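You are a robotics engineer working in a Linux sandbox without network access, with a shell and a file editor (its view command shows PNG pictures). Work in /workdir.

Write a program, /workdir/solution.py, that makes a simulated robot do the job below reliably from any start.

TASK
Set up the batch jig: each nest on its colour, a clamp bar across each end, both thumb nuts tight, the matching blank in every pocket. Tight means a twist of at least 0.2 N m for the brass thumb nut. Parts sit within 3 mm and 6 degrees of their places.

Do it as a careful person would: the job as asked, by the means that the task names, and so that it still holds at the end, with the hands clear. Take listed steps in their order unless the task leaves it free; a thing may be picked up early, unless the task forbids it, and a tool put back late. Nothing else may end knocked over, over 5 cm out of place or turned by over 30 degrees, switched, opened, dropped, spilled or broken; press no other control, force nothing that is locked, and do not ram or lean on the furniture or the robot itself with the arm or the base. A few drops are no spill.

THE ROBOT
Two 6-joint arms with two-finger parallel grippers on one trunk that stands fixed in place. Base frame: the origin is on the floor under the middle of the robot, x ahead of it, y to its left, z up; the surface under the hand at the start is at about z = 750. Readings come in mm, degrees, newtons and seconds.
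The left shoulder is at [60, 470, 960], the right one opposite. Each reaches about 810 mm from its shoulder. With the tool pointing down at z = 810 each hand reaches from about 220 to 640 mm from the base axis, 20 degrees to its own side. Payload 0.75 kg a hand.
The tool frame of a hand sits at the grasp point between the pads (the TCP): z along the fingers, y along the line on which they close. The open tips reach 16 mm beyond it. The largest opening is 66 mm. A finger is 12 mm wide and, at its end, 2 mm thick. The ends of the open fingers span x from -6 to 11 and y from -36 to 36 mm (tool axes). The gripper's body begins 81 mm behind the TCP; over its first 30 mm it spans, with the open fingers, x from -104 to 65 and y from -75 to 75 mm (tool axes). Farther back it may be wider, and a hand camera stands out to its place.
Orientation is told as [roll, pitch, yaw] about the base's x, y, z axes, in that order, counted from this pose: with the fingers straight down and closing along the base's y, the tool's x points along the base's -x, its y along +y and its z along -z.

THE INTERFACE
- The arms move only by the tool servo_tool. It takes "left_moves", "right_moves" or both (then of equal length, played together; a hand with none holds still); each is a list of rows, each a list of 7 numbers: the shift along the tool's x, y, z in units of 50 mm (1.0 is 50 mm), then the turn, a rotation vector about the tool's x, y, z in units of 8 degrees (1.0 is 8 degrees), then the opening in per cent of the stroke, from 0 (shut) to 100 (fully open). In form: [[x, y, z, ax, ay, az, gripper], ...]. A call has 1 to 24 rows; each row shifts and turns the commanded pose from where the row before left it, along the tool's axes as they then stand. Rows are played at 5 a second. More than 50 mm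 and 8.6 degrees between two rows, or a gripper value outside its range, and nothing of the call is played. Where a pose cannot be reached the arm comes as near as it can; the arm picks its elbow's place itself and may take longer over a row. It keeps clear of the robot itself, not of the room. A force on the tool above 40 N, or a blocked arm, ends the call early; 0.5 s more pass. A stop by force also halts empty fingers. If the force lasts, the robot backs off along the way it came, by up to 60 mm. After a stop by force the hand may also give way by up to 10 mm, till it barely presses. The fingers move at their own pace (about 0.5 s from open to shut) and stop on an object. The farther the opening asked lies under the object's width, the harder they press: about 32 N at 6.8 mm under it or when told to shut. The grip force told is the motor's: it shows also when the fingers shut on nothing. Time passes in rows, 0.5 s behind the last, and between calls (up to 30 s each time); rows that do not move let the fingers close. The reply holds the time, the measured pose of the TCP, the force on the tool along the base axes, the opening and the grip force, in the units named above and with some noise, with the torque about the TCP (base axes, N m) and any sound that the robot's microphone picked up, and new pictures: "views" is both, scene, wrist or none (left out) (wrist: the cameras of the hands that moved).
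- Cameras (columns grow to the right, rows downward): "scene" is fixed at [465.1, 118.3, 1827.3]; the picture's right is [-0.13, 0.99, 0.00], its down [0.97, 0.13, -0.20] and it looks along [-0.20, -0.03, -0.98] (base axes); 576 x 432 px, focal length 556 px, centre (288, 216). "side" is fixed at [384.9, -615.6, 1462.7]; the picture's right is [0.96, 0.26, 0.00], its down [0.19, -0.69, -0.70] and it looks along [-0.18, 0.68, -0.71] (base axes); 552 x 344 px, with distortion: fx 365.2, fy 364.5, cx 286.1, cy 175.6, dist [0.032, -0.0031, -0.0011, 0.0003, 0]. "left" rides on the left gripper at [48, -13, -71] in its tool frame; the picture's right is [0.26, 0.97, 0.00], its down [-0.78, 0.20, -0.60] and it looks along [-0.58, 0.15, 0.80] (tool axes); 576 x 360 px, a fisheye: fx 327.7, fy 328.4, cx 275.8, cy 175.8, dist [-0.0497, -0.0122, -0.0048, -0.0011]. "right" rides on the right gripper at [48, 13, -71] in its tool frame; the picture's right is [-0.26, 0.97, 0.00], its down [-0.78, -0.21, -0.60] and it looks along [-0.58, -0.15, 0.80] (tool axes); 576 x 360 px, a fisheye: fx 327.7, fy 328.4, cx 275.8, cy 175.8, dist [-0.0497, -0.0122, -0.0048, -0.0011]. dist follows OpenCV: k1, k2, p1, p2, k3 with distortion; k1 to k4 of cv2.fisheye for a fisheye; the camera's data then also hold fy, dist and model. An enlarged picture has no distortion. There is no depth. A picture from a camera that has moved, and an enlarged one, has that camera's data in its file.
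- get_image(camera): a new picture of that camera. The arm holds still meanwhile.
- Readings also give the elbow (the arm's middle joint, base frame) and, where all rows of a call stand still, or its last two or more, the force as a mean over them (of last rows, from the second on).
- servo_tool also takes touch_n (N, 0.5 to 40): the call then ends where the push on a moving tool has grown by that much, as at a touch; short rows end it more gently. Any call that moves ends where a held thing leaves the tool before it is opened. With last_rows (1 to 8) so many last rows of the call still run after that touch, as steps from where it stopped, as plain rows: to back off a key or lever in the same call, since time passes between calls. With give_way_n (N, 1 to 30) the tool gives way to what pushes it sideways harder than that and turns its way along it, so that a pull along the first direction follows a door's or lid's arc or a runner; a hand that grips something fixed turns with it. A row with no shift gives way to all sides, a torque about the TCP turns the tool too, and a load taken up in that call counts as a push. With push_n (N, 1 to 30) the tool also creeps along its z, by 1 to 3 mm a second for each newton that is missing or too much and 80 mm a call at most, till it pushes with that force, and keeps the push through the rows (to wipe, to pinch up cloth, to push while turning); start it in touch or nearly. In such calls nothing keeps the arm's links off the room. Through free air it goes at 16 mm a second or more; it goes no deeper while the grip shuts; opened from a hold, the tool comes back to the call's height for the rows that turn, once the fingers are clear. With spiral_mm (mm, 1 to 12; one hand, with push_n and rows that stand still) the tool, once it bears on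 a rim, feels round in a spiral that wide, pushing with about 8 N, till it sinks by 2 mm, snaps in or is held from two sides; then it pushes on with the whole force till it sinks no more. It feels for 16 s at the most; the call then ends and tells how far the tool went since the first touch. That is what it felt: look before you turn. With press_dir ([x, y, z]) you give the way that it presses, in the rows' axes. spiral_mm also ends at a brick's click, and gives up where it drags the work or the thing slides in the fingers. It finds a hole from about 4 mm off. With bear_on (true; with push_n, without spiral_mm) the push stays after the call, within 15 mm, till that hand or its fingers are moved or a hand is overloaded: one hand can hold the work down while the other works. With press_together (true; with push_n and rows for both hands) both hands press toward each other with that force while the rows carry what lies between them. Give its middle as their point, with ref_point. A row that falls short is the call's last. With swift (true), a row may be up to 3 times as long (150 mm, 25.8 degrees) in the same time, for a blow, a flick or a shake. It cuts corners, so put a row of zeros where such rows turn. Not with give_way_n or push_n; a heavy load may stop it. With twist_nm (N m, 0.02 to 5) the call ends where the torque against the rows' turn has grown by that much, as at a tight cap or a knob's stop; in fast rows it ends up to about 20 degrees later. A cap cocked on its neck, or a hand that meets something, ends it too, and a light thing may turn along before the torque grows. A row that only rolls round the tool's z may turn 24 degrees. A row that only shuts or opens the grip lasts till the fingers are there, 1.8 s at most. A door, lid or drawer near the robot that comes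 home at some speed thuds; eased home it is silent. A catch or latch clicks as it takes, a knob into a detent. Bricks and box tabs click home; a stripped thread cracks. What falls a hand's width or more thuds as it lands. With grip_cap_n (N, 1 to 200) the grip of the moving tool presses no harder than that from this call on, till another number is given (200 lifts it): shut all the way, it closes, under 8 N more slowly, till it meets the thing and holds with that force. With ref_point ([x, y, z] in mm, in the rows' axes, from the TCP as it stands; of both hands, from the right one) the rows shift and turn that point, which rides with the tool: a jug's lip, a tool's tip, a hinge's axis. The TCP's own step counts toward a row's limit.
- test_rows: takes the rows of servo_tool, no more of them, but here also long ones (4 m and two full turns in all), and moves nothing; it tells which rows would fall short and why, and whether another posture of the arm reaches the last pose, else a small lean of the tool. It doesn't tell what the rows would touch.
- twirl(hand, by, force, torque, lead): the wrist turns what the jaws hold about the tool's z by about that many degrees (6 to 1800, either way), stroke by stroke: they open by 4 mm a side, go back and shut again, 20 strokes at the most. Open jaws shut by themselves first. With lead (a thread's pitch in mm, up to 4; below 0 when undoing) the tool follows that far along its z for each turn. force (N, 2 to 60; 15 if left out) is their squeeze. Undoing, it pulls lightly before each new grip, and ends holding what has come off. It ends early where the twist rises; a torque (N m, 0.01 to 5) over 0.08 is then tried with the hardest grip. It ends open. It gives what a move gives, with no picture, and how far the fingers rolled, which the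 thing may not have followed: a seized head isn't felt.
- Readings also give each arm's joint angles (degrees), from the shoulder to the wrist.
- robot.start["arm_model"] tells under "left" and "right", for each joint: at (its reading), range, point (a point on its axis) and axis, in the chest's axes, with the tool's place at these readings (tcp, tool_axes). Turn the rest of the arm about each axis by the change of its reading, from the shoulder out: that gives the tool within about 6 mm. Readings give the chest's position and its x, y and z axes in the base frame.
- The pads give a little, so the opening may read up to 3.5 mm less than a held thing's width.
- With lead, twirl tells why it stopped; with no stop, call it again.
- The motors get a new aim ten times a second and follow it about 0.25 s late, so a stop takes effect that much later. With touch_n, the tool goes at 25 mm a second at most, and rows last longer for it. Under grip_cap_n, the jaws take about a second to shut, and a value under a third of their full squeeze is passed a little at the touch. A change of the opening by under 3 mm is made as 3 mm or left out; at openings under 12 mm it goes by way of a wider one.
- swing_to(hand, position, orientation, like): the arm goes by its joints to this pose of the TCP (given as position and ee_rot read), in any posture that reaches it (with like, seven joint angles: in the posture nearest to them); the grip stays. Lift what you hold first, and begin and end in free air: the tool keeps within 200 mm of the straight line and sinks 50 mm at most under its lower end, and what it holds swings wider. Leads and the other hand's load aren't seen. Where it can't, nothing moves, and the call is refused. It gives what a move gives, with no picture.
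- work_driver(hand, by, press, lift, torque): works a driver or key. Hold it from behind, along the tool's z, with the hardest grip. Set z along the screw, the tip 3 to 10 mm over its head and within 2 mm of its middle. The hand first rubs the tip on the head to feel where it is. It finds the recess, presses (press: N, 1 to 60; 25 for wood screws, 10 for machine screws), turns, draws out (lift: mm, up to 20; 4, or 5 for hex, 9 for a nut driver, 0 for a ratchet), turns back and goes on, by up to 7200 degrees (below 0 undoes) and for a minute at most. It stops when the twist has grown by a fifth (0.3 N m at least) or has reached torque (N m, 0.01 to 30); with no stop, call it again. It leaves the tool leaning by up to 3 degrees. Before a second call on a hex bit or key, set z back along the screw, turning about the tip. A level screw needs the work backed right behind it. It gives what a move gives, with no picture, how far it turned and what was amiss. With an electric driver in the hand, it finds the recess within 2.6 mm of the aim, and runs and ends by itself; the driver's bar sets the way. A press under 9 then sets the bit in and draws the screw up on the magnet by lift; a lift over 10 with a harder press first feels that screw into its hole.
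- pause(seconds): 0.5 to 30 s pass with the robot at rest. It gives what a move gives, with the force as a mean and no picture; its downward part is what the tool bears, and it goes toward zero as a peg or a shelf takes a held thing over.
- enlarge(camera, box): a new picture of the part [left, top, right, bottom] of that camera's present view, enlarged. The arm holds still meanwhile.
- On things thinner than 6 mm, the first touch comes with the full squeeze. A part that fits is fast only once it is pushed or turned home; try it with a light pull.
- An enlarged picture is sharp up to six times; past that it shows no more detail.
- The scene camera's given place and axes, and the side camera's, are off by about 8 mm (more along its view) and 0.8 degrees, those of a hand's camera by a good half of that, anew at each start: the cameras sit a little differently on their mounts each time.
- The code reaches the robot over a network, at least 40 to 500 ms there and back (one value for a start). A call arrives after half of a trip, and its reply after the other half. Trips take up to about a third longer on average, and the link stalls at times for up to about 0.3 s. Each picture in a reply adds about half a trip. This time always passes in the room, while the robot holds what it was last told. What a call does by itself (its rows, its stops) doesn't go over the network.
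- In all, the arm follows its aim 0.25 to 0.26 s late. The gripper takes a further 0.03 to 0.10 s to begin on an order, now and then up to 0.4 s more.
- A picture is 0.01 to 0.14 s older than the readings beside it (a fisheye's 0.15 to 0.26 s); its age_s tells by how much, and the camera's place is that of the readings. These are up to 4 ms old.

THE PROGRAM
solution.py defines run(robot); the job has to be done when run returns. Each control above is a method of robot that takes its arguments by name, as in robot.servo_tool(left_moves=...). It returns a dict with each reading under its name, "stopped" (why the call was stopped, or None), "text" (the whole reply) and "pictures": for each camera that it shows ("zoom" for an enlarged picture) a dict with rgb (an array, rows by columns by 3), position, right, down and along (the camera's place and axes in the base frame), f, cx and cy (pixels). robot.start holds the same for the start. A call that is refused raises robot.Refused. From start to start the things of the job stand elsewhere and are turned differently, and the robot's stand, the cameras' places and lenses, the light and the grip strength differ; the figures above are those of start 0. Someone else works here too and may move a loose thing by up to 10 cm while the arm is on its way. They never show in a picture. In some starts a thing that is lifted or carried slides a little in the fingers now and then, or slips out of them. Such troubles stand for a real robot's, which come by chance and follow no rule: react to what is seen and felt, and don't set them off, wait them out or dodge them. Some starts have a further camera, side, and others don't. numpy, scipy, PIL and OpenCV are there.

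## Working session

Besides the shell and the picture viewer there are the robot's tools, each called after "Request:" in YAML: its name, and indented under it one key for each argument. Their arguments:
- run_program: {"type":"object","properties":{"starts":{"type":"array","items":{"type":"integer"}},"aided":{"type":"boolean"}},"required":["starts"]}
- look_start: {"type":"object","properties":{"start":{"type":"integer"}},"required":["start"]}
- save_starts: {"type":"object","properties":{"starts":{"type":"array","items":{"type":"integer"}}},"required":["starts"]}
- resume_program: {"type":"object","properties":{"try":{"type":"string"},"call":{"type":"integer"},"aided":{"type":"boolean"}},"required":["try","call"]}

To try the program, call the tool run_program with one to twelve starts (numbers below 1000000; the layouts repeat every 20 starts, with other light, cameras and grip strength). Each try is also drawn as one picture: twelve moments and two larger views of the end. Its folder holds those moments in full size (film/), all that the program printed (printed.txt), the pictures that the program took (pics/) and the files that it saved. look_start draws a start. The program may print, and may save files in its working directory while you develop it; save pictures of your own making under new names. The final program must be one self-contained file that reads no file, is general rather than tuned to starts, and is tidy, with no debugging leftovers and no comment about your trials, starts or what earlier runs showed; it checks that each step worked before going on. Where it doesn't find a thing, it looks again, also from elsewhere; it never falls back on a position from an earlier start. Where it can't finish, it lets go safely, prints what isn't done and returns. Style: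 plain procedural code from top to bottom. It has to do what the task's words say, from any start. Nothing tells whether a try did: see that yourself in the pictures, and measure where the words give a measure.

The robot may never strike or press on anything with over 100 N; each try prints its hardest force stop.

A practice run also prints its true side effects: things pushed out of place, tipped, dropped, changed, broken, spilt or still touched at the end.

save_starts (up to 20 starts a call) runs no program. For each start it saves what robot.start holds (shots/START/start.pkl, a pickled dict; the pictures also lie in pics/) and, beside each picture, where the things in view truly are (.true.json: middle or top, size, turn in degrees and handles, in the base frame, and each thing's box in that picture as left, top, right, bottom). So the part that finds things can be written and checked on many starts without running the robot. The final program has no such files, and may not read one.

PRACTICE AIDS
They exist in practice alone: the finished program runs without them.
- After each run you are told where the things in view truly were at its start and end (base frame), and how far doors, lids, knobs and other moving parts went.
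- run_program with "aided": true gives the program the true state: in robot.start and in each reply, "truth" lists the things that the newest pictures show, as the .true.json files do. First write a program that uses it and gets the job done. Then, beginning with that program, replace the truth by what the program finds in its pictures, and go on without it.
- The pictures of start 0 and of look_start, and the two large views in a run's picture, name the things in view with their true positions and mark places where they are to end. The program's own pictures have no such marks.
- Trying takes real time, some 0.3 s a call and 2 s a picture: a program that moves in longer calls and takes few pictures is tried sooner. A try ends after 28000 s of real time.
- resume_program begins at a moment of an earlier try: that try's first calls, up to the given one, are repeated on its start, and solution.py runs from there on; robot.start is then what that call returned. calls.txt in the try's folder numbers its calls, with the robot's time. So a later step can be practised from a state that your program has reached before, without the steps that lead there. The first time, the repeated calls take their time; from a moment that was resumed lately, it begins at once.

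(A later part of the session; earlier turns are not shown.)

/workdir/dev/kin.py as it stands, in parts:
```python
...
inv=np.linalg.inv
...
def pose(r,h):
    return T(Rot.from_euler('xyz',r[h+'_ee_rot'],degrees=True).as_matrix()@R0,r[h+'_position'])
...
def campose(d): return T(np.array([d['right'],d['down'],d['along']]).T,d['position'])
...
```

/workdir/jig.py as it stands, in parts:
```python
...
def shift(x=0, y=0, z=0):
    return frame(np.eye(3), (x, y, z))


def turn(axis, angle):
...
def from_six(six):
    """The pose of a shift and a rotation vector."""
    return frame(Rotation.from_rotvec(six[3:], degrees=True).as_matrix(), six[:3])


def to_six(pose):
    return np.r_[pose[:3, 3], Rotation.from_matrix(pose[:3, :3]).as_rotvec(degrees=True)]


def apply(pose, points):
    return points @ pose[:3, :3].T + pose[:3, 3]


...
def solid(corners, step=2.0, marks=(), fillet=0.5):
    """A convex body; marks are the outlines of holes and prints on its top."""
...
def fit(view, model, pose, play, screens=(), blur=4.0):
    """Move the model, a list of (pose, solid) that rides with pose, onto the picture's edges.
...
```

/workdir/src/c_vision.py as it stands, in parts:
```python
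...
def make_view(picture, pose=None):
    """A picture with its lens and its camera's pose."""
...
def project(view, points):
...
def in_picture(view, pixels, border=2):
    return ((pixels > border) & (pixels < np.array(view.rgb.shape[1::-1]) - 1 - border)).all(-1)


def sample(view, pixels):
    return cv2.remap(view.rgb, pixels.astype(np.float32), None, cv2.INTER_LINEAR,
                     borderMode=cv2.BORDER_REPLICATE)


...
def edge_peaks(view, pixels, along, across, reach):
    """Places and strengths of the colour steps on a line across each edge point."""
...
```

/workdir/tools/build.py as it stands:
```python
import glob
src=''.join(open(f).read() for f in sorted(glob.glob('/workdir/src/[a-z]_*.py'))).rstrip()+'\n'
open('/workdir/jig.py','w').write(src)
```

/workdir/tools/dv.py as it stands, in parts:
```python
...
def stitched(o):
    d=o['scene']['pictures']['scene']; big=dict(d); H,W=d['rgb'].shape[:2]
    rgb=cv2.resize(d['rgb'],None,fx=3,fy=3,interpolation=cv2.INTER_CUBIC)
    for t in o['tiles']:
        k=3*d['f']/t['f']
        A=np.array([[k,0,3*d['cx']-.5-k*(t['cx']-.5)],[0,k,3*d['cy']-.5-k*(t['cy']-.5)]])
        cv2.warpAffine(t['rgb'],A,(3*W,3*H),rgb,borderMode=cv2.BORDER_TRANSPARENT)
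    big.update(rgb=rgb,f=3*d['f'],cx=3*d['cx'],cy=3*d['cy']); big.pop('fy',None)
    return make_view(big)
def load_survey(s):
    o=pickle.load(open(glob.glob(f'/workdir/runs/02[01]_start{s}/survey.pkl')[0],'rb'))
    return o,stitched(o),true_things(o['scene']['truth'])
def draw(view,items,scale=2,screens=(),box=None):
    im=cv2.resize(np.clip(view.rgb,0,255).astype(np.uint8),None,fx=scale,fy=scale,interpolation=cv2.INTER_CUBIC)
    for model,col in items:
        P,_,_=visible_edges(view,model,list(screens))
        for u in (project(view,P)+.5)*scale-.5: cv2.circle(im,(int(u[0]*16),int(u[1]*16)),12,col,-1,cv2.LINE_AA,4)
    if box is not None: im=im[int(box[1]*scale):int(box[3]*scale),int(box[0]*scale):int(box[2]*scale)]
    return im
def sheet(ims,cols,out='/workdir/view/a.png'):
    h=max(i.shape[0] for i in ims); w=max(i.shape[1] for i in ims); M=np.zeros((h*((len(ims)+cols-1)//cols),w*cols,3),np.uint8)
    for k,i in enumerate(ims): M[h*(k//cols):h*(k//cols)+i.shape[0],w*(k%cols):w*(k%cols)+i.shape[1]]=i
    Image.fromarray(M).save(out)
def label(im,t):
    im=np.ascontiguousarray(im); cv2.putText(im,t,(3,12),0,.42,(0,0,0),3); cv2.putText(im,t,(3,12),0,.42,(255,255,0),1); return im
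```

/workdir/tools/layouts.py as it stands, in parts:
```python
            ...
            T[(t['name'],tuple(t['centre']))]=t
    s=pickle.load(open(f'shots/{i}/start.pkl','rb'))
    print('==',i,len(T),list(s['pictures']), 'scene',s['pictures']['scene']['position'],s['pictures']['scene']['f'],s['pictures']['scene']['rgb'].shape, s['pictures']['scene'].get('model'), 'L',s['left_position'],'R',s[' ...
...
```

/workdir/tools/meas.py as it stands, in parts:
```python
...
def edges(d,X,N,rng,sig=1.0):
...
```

View /workdir/view/a.png

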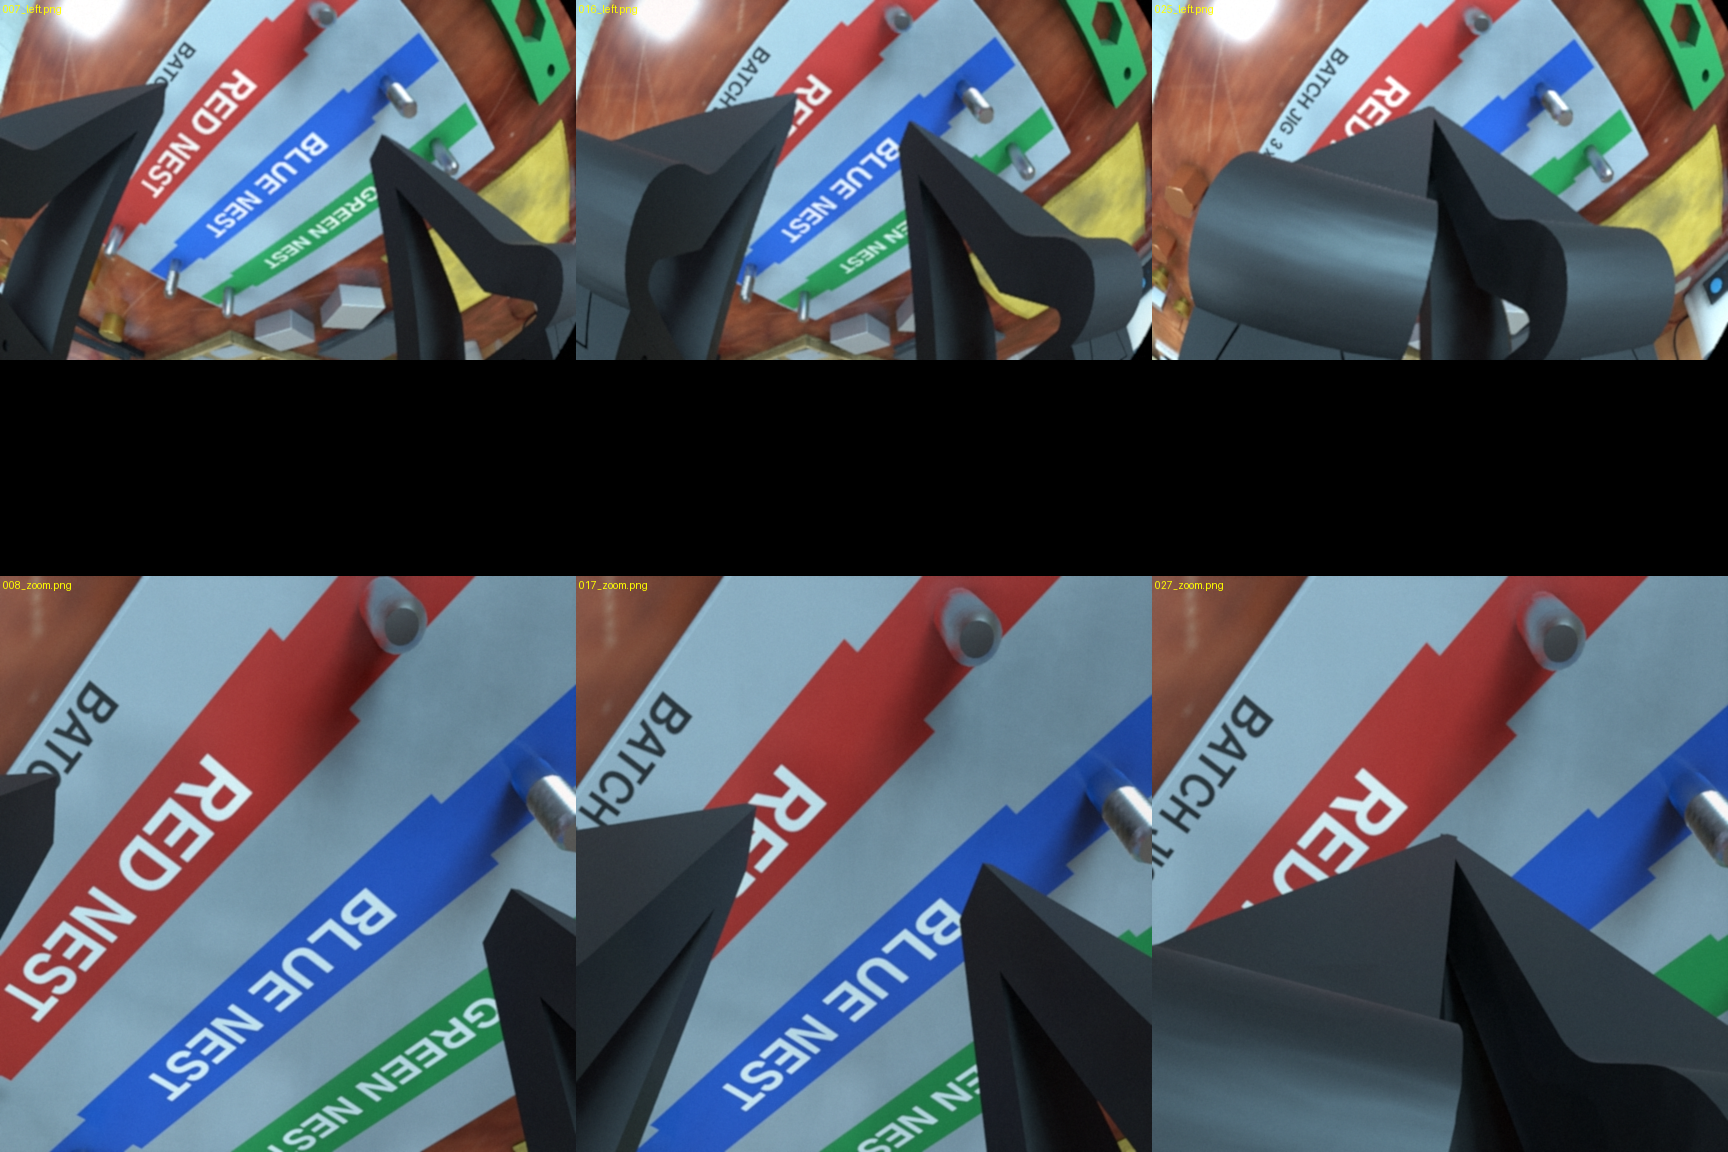

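```bash
cd /workdir; cat > tools/an16.py <<'E'
from dv import *
import scipy.sparse
SG={'left':-1,'right':1}
def mount(h):
    s=SG[h]; r=np.array([-.26*s,.97,0]); a=np.array([-.58,-.15*s,.80]); 
    return r,a
sys.path.insert(0,'dev'); import kin
def nominal(r,h): return inv(kin.pose(r,h))@kin.campose(r['pictures'][h])
data=[]; Ms={h:[] for h in SG}
for i in range(20):
    r=pickle.load(open(f'shots/{i}/start.pkl','rb'))
    for h in SG: Ms[h].append(to_six(nominal(r,h))); data.append((len(data),h,r['pictures'][h],66.))
for h in SG: print(h,np.mean(Ms[h],0),np.std(Ms[h],0)); print(from_six(np.mean(Ms[h],0)).round(4).tolist())
NOM={h:from_six(np.mean(Ms[h],0)) for h in SG}
L=pickle.load(open('runs/008_start7/log.pkl','rb')); k=len(data)
for i in (6,10,14):
    gap=L[i-1][3]['left_finger_gap']; print(gap); data+=[(k,'left',L[i][3]['pictures']['left'],gap),(k,'left',L[i+1][3]['pictures']['zoom'],gap)]
def corners(p,s,gap):
    x0,x1,t0,b0,b1,t1,z0=p
    return np.array([[x0,0,z0],[x1,0,z0],[x0,t0,z0],[x1,t0,z0],[b0,0,-30],[b1,0,-30],[b0,t1,-30],[b1,t1,-30]])*[1,s,1]+[0,s*gap/2,0]
LINES=[(0,1),(0,4),(1,5),(3,7),(1,3)]
p=np.array([-3.5,8.5,2,-19,21.5,20,16]); X=np.zeros((k+1,6))
for it in range(3):
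    obs=[];ims=[]
    for g,h,d,gap in data:
        v=make_view(d,NOM[h]@from_six(X[g])); model=[]
        for s in (-1,1):
            b=solid(corners(p,s,gap),1.,fillet=0); b.edges=b.edges[b.edges[:,2]>-29.9]; model.append((np.eye(4),b))
        f=fit(v,model,np.eye(4),[4,4,4,1,1,1],blur=16 if it==0 else 3)
        v.pose=inv(f.pose)@v.pose; X[g]=to_six(inv(NOM[h])@v.pose)
        if g in(0,1,2,3,k): ims.append(label(draw(v,[(model,(255,255,0))],1),'%.2f'%f.share)[:360])
        for s in (-1,1):
            C=corners(p,s,gap)
            for a,b in LINES:
                t=np.linspace(.1,.9,12 if abs(C[a]-C[b]).max()>20 else 5 if abs(C[a]-C[b]).max()>5 else 1)[:,None]; P=C[a]+t*(C[b]-C[a]); u=project(v,P); al=project(v,P+.001*(C[b]-C[a]))-u; al/=norm(al,axis=1)[:,None]; ac=al[:,::-1]*[1,-1]
                pl,st=edge_peaks(v,u,al,ac,4); w=st*np.exp(-pl**2/8); j=w.argmax(1); i=np.arange(len(j)); ok=(w[i,j]>.4)&in_picture(v,u,6)
                if ok.any(): obs.append((g,h,v,gap,s,a,b,t[ok],(u+pl[i,j][:,None]*ac)[ok],ac[ok]))
    def res(x):
        p=x[:7]; X=x[7:].reshape(-1,6); R=[(X/[2.5,2.5,2.5,.3,.3,.3]).ravel()*.3]; Ps=[from_six(a) for a in X]
        for g,h,v,gap,s,a,b,t,u,ac in obs:
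            v.pose=NOM[h]@Ps[g]; C=corners(p,s,gap); R.append(((project(v,C[a]+t*(C[b]-C[a]))-u)*ac).sum(1))
        return np.concatenate(R)
    S=[np.c_[np.zeros((X.size,7)),np.eye(X.size)]]
    for o in obs: m=np.zeros((len(o[7]),7+X.size)); m[:,:7]=1; m[:,7+6*o[0]:13+6*o[0]]=1; S.append(m)
    r=least_squares(res,np.r_[p,X.ravel()],jac_sparsity=scipy.sparse.csr_matrix(np.vstack(S)),loss='soft_l1',f_scale=.3,max_nfev=25,x_scale='jac')
    p=r.x[:7]; X=r.x[7:].reshape(-1,6); print(p,'res',np.median(abs(r.fun[X.size:])),'mean',X.mean(0),'std',X.std(0),'s7',X[k],X[14])
sheet(ims,3)
E
python tools/an16.py
```

```text
left [ 48.16 -13.01 -71.4  -31.14 -23.97  72.44] [1.32 0.79 0.6  0.05 0.04 0.05]
[[0.2559, -0.7759, -0.5766, 48.1597], [0.9667, 0.2054, 0.1526, -13.0105], [0.0, -0.5965, 0.8026, -71.3956], [0.0, 0.0, 0.0, 1.0]]
right [ 47.83  12.8  -70.75 -25.68 -33.37 100.8 ] [0.74 0.82 0.18 0.07 0.05 0.06]
[[-0.2561, -0.7757, -0.5768, 47.8251], [0.9667, -0.2055, -0.1527, 12.8008], [-0.0001, -0.5967, 0.8025, -70.7517], [0.0, 0.0, 0.0, 1.0]]
66.0
50.1
33.0
[ 2.17 14.51  1.26 -1.8  22.11 13.18 -6.95] res 0.5910434238922712 mean [  0.25  10.87 -21.61   0.1    0.1    0.05] std [3.66 3.3  4.55 1.92 1.71 1.43] s7 [  8.18  15.53 -13.64   4.42  -3.18  -1.62] [  2.27   5.97 -18.14  -2.65  -0.01   1.27]
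[  9.52  21.65  -0.12   9.23  23.03   3.86 -26.18] res 0.4573231386755823 mean [  0.56  16.68 -42.09  -0.09  -0.02  -0.04] std [4.2  3.04 4.97 0.88 0.38 1.42] s7 [  7.92  14.02 -33.94  -0.4   -1.94  -1.92] [  3.92  11.44 -37.55  -3.15   0.03   1.29]
[   3.92    9.6    43.03  -62.03   27.73 -361.     16.99] res 0.1815302595965247 mean [ 0.44  0.37 -0.98  0.03 -0.01  0.07] std [2.34 2.39 4.42 0.13 0.06 1.32] s7 [ 1.9  -0.67  3.74 -0.06  0.03 -0.46] [ 1.18 -0.19  4.6  -0.09 -0.1   1.48]
```

View /workdir/view/a.png

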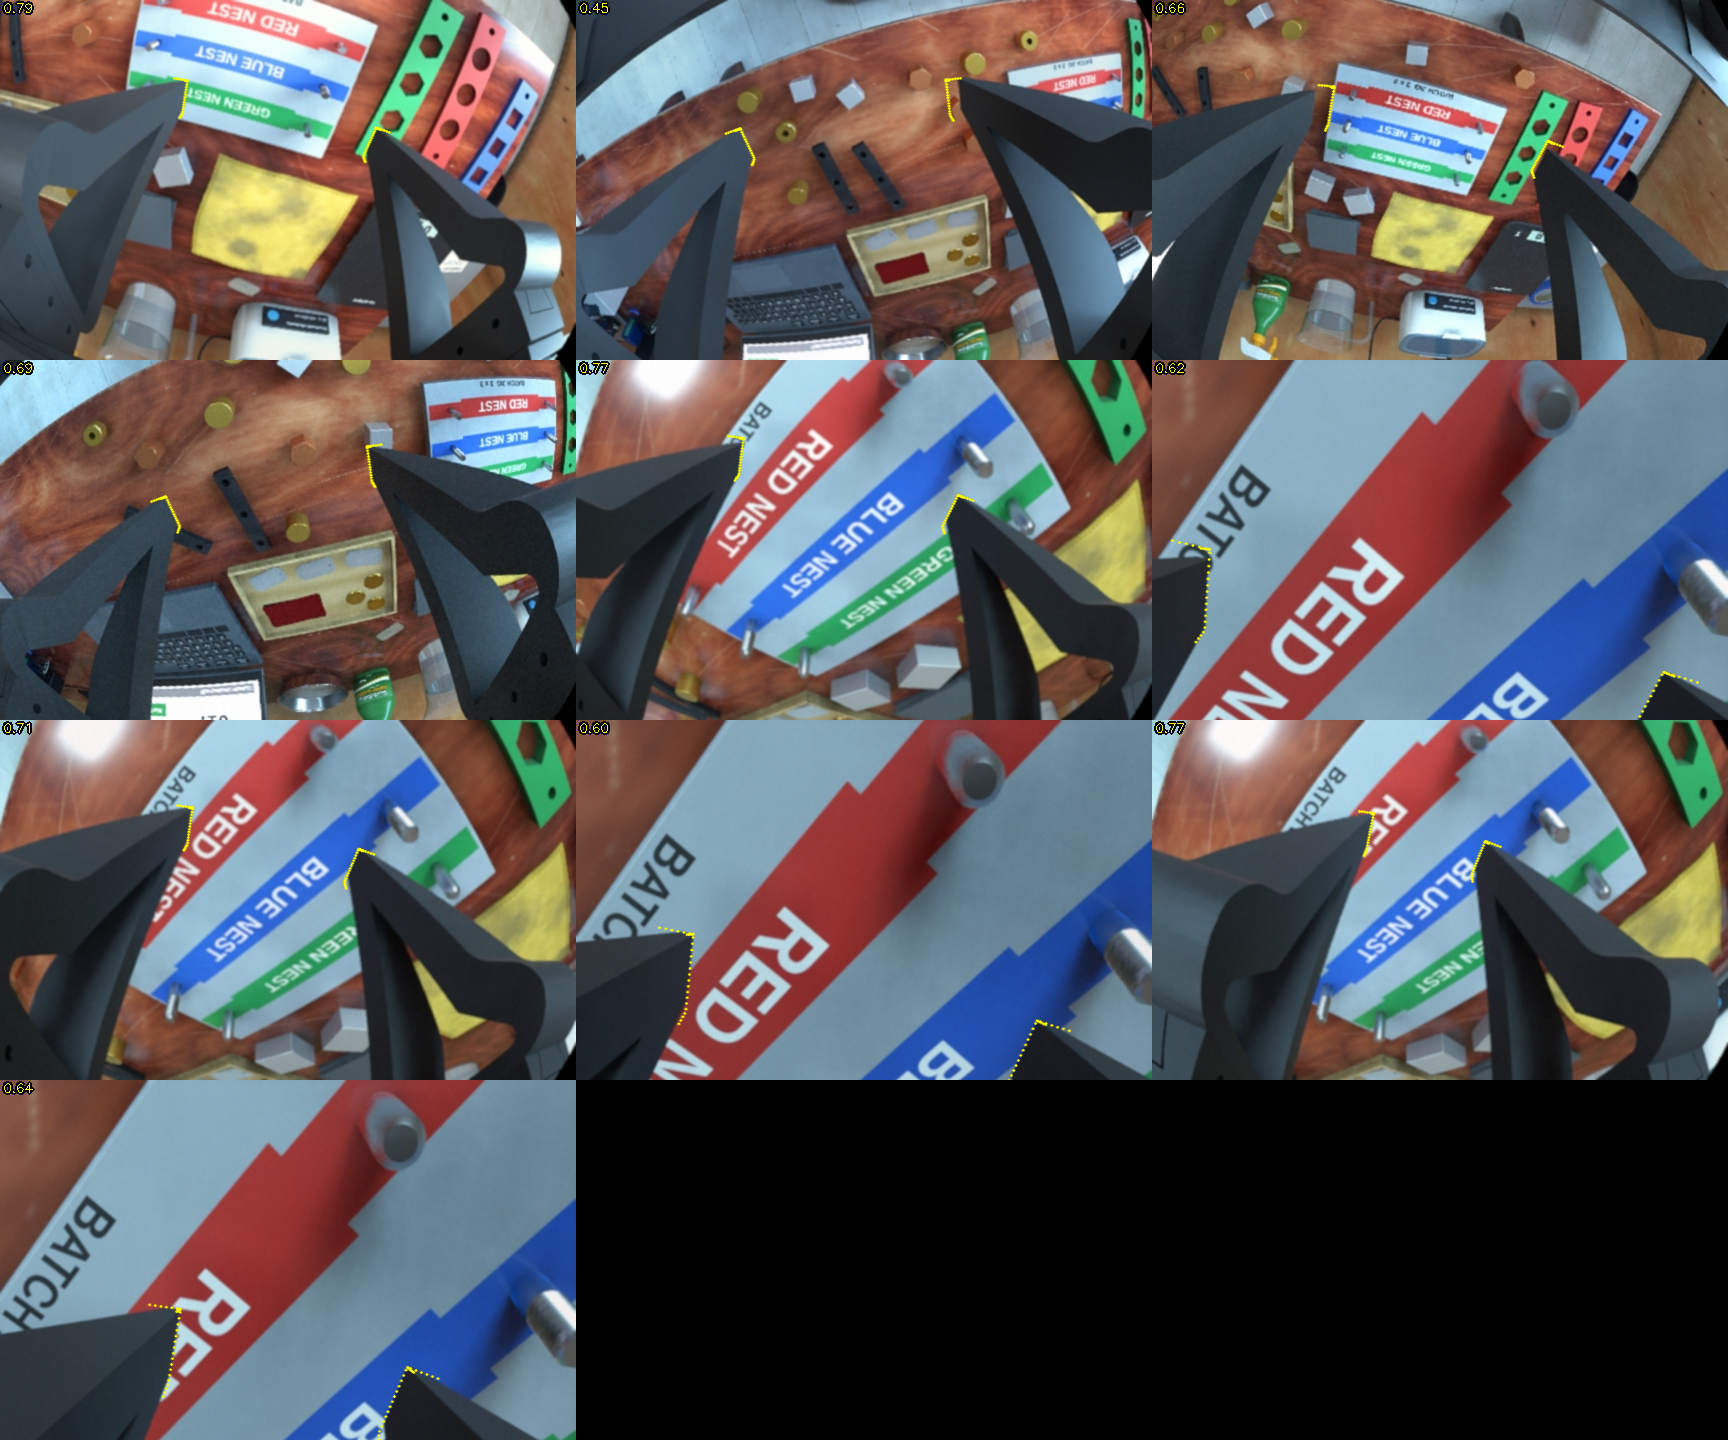

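```bash
cd /workdir; cat > tools/an16.py <<'E'
from dv import *
import scipy.sparse
SG={'left':-1,'right':1}
def nom(s): return shift(48,12.8*s,-70.8)@turn('z',90+14.83*s)@turn('x',-36.62)
NOM={h:nom(s) for h,s in SG.items()}; print(NOM['right'].round(4))
data=[]
for i in range(20):
    for r in (pickle.load(open(f'shots/{i}/start.pkl','rb')),load_survey(100+i)[0]['start']):
        for h in SG: data.append((len(data),h,r['pictures'][h],66.))
L=pickle.load(open('runs/008_start7/log.pkl','rb')); k=len(data)
for i in (6,10,14):
    gap=L[i-1][3]['left_finger_gap']; data+=[(k,'left',L[i][3]['pictures']['left'],gap),(k,'left',L[i+1][3]['pictures']['zoom'],gap)]
def corners(p,s,gap):
    x0,x1,t0,b0,b1,t1=p; z0=16
    return np.array([[x0,0,z0],[x1,0,z0],[x0,t0,z0],[x1,t0,z0],[b0,0,-30],[b1,0,-30],[b0,t1,-30],[b1,t1,-30]])*[1,s,1]+[0,s*gap/2,0]
LINES=[(0,1),(0,4),(1,5),(3,7),(1,3)]
def ray(v,u):
    a=(u-v.centre)/v.focal
    if v.fisheye is not None: a=cv2.fisheye.undistortPoints(a[None],np.eye(3),np.array(v.fisheye))[0]
    a=np.c_[a,np.ones(len(a))]; return a/norm(a,axis=1)[:,None]
p=np.array([-3.5,8.5,2,-19,21.5,20]); X=np.zeros((k+1,6))
for it in range(3):
    obs=[];ims=[];sh=[]
    for g,h,d,gap in data:
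        v=make_view(d,NOM[h]@from_six(X[g])); model=[]
        for s in (-1,1):
            b=solid(corners(p,s,gap),1.5,fillet=0); b.edges=b.edges[b.edges[:,2]>-29.9]; model.append((np.eye(4),b))
        st=[shift(a,b,0) for a in (-5,0,5) for b in(-5,0,5)] if it<2 and (g<k or not X[g].any()) else [np.eye(4)]
        f=max((fit(v,[(S,b) for _,b in model],S,[4,4,4,.7,.7,.7],blur=8) for S in st),key=lambda f:f.share); sh.append(f.share)
        v.pose=inv(f.pose)@v.pose; X[g]=to_six(inv(NOM[h])@v.pose)
        if g in(0,1,2,3,k): ims.append(label(draw(v,[(model,(255,255,0))],1),'%.2f'%f.share)[:360])
        for s in (-1,1):
            C=corners(p,s,gap)
            for a,b in LINES:
                t=np.linspace(.1,.9,12 if abs(C[a]-C[b]).max()>20 else 5 if abs(C[a]-C[b]).max()>5 else 1)[:,None]; P=C[a]+t*(C[b]-C[a]); u=project(v,P); al=project(v,P+.001*(C[b]-C[a]))-u; al/=norm(al,axis=1)[:,None]; ac=al[:,::-1]*[1,-1]
                pl,st=edge_peaks(v,u,al,ac,6); w=st*np.exp(-pl**2/18); j=w.argmax(1); i=np.arange(len(j)); ok=(w[i,j]>.3)&in_picture(v,u,6)
                if ok.any(): obs.append((g,h,gap,s,a,b,ray(v,(u+pl[i,j][:,None]*ac)[ok])))
    def res(x):
        p=x[:6]; X=x[6:].reshape(-1,6); R=[(X/[2.5,2.5,2.5,.3,.3,.3]).ravel()*.3]; Ps={h:[inv(NOM[h]@from_six(a)) for a in X] for h in SG}
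        for g,h,gap,s,a,b,r in obs:
            C=apply(Ps[h][g],corners(p,s,gap)); n=np.cross(C[a],C[b]); R.append(328*r@n/norm(n))
        return np.concatenate(R)
    S=[np.c_[np.zeros((X.size,6)),np.eye(X.size)]]
    for o in obs: m=np.zeros((len(o[6]),6+X.size)); m[:,:6]=1; m[:,6+6*o[0]:12+6*o[0]]=1; S.append(m)
    r=least_squares(res,np.r_[p,X.ravel()],jac_sparsity=scipy.sparse.csr_matrix(np.vstack(S)),loss='soft_l1',f_scale=.3,max_nfev=25,x_scale='jac')
    p=r.x[:6]; X=r.x[6:].reshape(-1,6); print(p,'res',np.median(abs(r.fun[X.size:])),'share',np.percentile(sh,[0,10,50]),'mean',X.mean(0),'std',X.std(0),'s7',X[k],X[28])
sheet(ims[:9],3)
E
python tools/an16.py
```

```text
[[ -0.26  -0.78  -0.58  48.  ]
 [  0.97  -0.21  -0.15  12.8 ]
 [  0.    -0.6    0.8  -70.8 ]
 [  0.     0.     0.     1.  ]]
[ -1.16   9.96   1.92 -18.31  21.62  17.82] res 0.5153561029485719 share [0.28 0.38 0.43] mean [-0.87  0.77 -3.46  0.73  0.35 -0.36] std [6.05 3.63 5.58 2.07 2.59 1.26] s7 [ 5.52 -1.85  7.81  0.15 -2.6  -0.4 ] [-15.1    0.67  -0.65   0.37   7.16   1.04]
[  0.1   10.12   1.71 -18.05  21.77  15.78] res 0.42718391050812377 share [0.31 0.43 0.52] mean [-0.39  1.54 -4.3   1.05  0.17 -0.39] std [7.71 4.1  6.92 2.25 3.31 1.35] s7 [ 4.86 -0.29  4.46  0.45 -1.87 -0.31] [-17.87  -0.38   1.45  -0.02   9.33   1.34]
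[  0.54   9.55   1.56 -18.07  21.64  14.59] res 0.34309633343856566 share [0.35 0.46 0.55] mean [ 0.64  1.89 -4.01  0.98 -0.32 -0.38] std [8.17 4.28 6.75 2.25 3.68 1.43] s7 [ 4.52  0.74  2.58  0.35 -1.58 -0.25] [-18.23  -0.09   1.63  -0.11   9.58   1.12]
```

View /workdir/view/a.png

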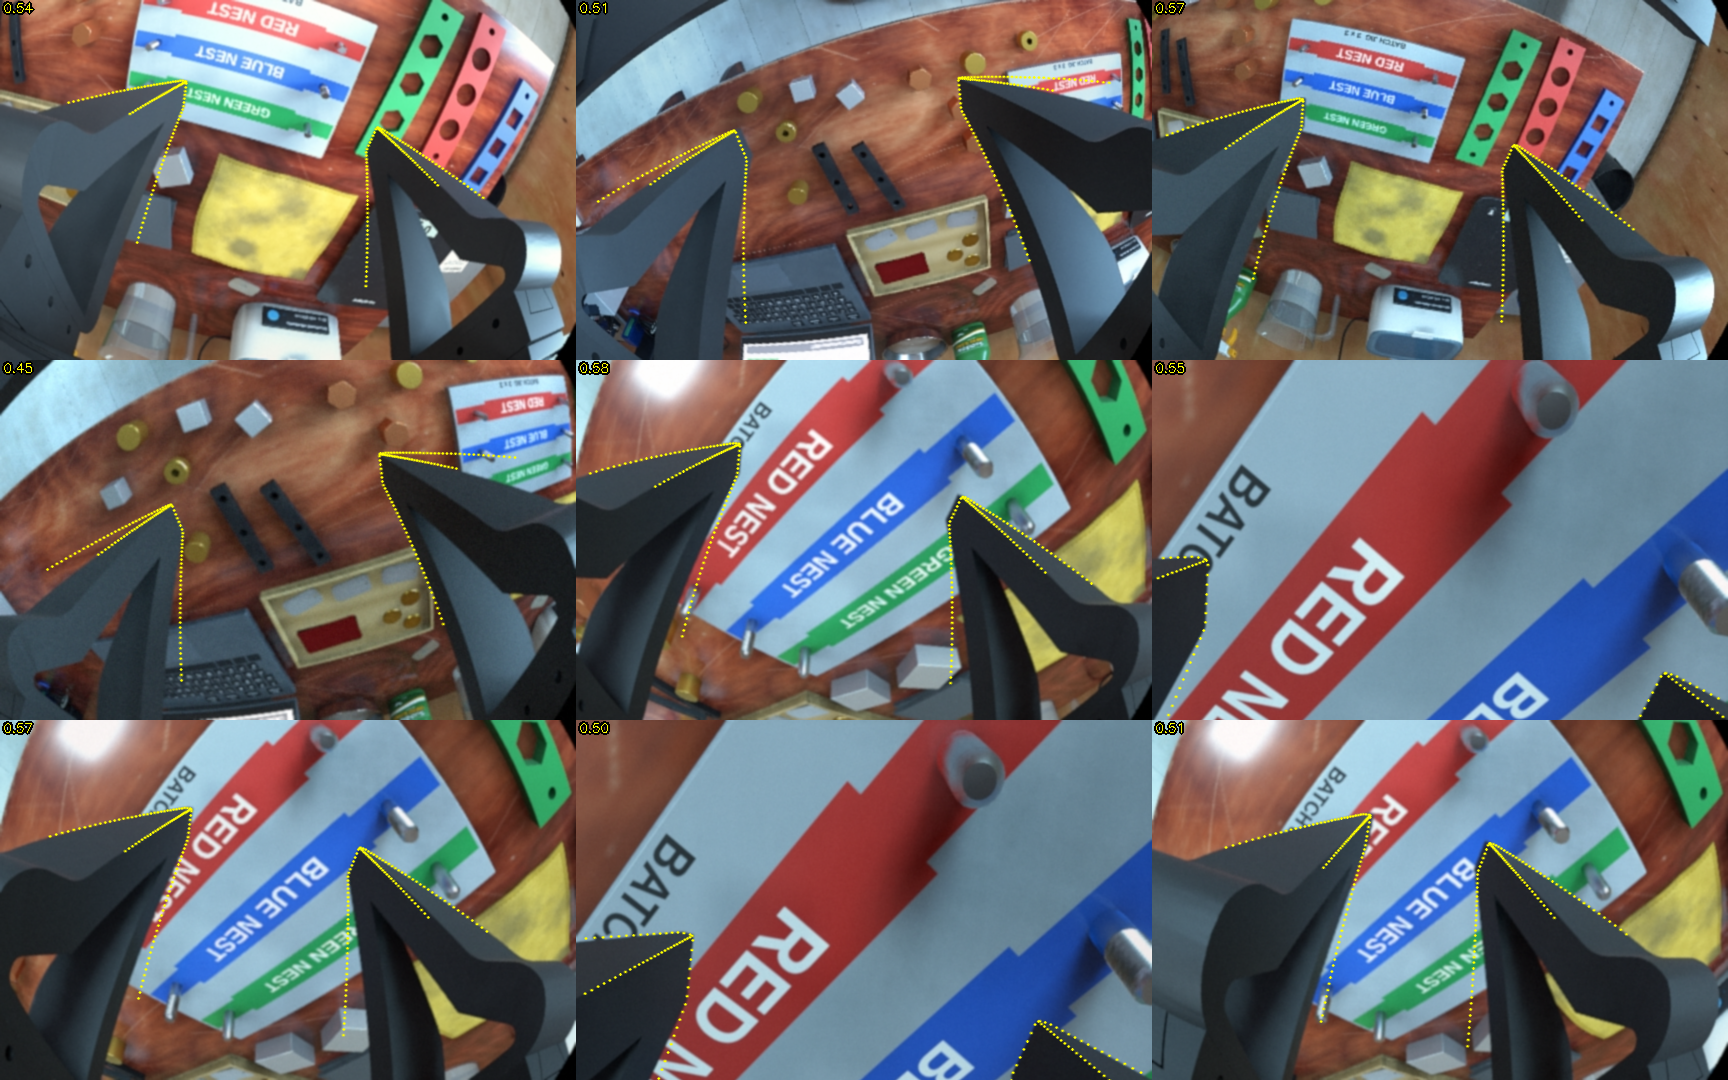

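```bash
cd /workdir; python - <<'E'
import re
s=open('tools/an16.py').read()
s=s.replace("x0,x1,t0,b0,b1,t1=p; z0=16","x0,x1,t0,b0,b1,t1,y0,y1,b2=p; z0=16").replace("[b0,0,-30],[b1,0,-30],[b0,t1,-30],[b1,t1,-30]","[b0,y0,-30],[b1,y1,-30],[b0,t1,-30],[b2,t1,-30]")
s=s.replace("p=np.array([-3.5,8.5,2,-19,21.5,20]); X=np.zeros((k+1,6))","""X=np.zeros((k+1,6)); p=np.array([-3.5,8.5,2,-19,21.5,20,0,0,21.5])
def tips(v,gap):
    m=[]
    for s in (-1,1):
        b=solid(corners(p,s,gap),.7,fillet=0); b.edges=b.edges[b.edges[:,2]>10]; m.append(b)
    return max((fit(v,[(S,b) for b in m],S,[4,4,4,.01,.01,.01],blur=6) for S in [shift(a,b,0) for a in (-5,0,5) for b in(-5,0,5)]),key=lambda f:f.share)
VS=[]
for g,h,d,gap in data[:30]+data[-6::2]:
    v=make_view(d,NOM[h]); f=tips(v,gap); v.pose=inv(f.pose)@v.pose; VS.append((v,gap)); X[g]=to_six(inv(NOM[h])@v.pose)
print(X[:30].mean(0),X[:30].std(0))
for a,b in ((0,4),(3,7),(1,5)):
    R=[]
    for dx in np.arange(-12,13,1.):
        for dy in np.arange(-6,12,1.):
            sc=0
            for v,gap in VS:
                for s in(-1,1):
                    C=corners(p,s,gap); e=C[b]+[dx,s*dy,0]; u=project(v,C[a]+np.linspace(.2,1,15)[:,None]*(e-C[a])); n=(u[-1]-u[0])[::-1]*[1,-1]; n/=norm(n)
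                    I=sample(v,np.stack([u+2*n,u-2*n])); sc+=np.minimum(norm(I[0]-I[1],axis=1),40).mean()
            R.append((sc/len(VS)/2,dx,dy))
    R.sort(reverse=True); print(a,b,np.array(R[:4]).tolist())
    if b==4: p[3]+=R[0][1]; p[6]+=R[0][2]
    if b==7: p[8]+=R[0][1]; p[5]+=R[0][2]
print(p)""")
s=s.replace("x[:6]","x[:9]").replace("x[6:]","x[9:]").replace("(X.size,6)","(X.size,9)").replace("6+X.size","9+X.size").replace("m[:,:6]","m[:,:9]").replace("6+6*o[0]:12+6*o[0]","9+6*o[0]:15+6*o[0]")
s=s.replace("st=[shift(a,b,0) for a in (-5,0,5) for b in(-5,0,5)] if it<2 and (g<k or not X[g].any()) else [np.eye(4)]","st=[shift(a,b,0) for a in (-5,0,5) for b in(-5,0,5)] if it<2 and g<k else [np.eye(4)]").replace("[4,4,4,.7,.7,.7]","[4,4,4,.3,.3,.3]")
open('tools/an16.py','w').write(s)
E
python tools/an16.py
```

```text
[[ -0.26  -0.78  -0.58  48.  ]
 [  0.97  -0.21  -0.15  12.8 ]
 [  0.    -0.6    0.8  -70.8 ]
 [  0.     0.     0.     1.  ]]
[-0.31 -0.09 -1.38  0.   -0.    0.  ] [3.21 2.87 4.89 0.   0.   0.01]
0 4 [[30.460552215576172, 3.0, 4.0], [30.01740837097168, 5.0, 3.0], [29.790273666381836, 1.0, 5.0], [29.170175552368164, 7.0, 2.0]]
3 7 [[34.68144607543945, -3.0, 0.0], [34.47889709472656, -4.0, 3.0], [34.39445877075195, -3.0, 1.0], [34.24609375, -4.0, 4.0]]
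1 5 [[28.55592918395996, 1.0, 11.0], [28.33064842224121, 1.0, 10.0], [27.422842025756836, 0.0, 11.0], [27.384620666503906, 1.0, 9.0]]
[ -3.5   8.5   2.  -16.   21.5  20.    4.    0.   18.5]
[ -1.14   9.06   1.59 -17.05  19.27  21.73   4.28   3.15  18.17] res 0.18873978140996897 share [0.41 0.58 0.65] mean [ 0.02 -0.2  -0.98  0.09  0.07  0.03] std [2.8  2.65 4.89 0.32 0.39 0.31] s7 [0.46 1.31 3.13 0.55 0.58 0.23] [0.73 1.11 3.12 0.35 0.38 0.2 ]
[ -1.5    8.57   1.54 -17.04  17.27  21.07   4.06   4.98  17.97] res 0.13326307543067412 share [0.52 0.72 0.8 ] mean [ 0.06  0.   -0.72  0.01  0.04 -0.01] std [2.91 2.56 5.1  0.3  0.28 0.26] s7 [0.5  1.54 3.27 0.41 0.48 0.15] [0.78 1.56 3.19 0.38 0.3  0.15]
[ -1.64   8.41   1.6  -17.14  17.14  21.05   4.04   4.98  17.83] res 0.1296445132357369 share [0.71 0.77 0.83] mean [ 0.06  0.08 -0.55  0.01  0.02 -0.02] std [2.92 2.59 5.23 0.31 0.29 0.27] s7 [0.48 1.62 3.34 0.37 0.46 0.13] [0.8  1.67 3.27 0.37 0.27 0.15]
```

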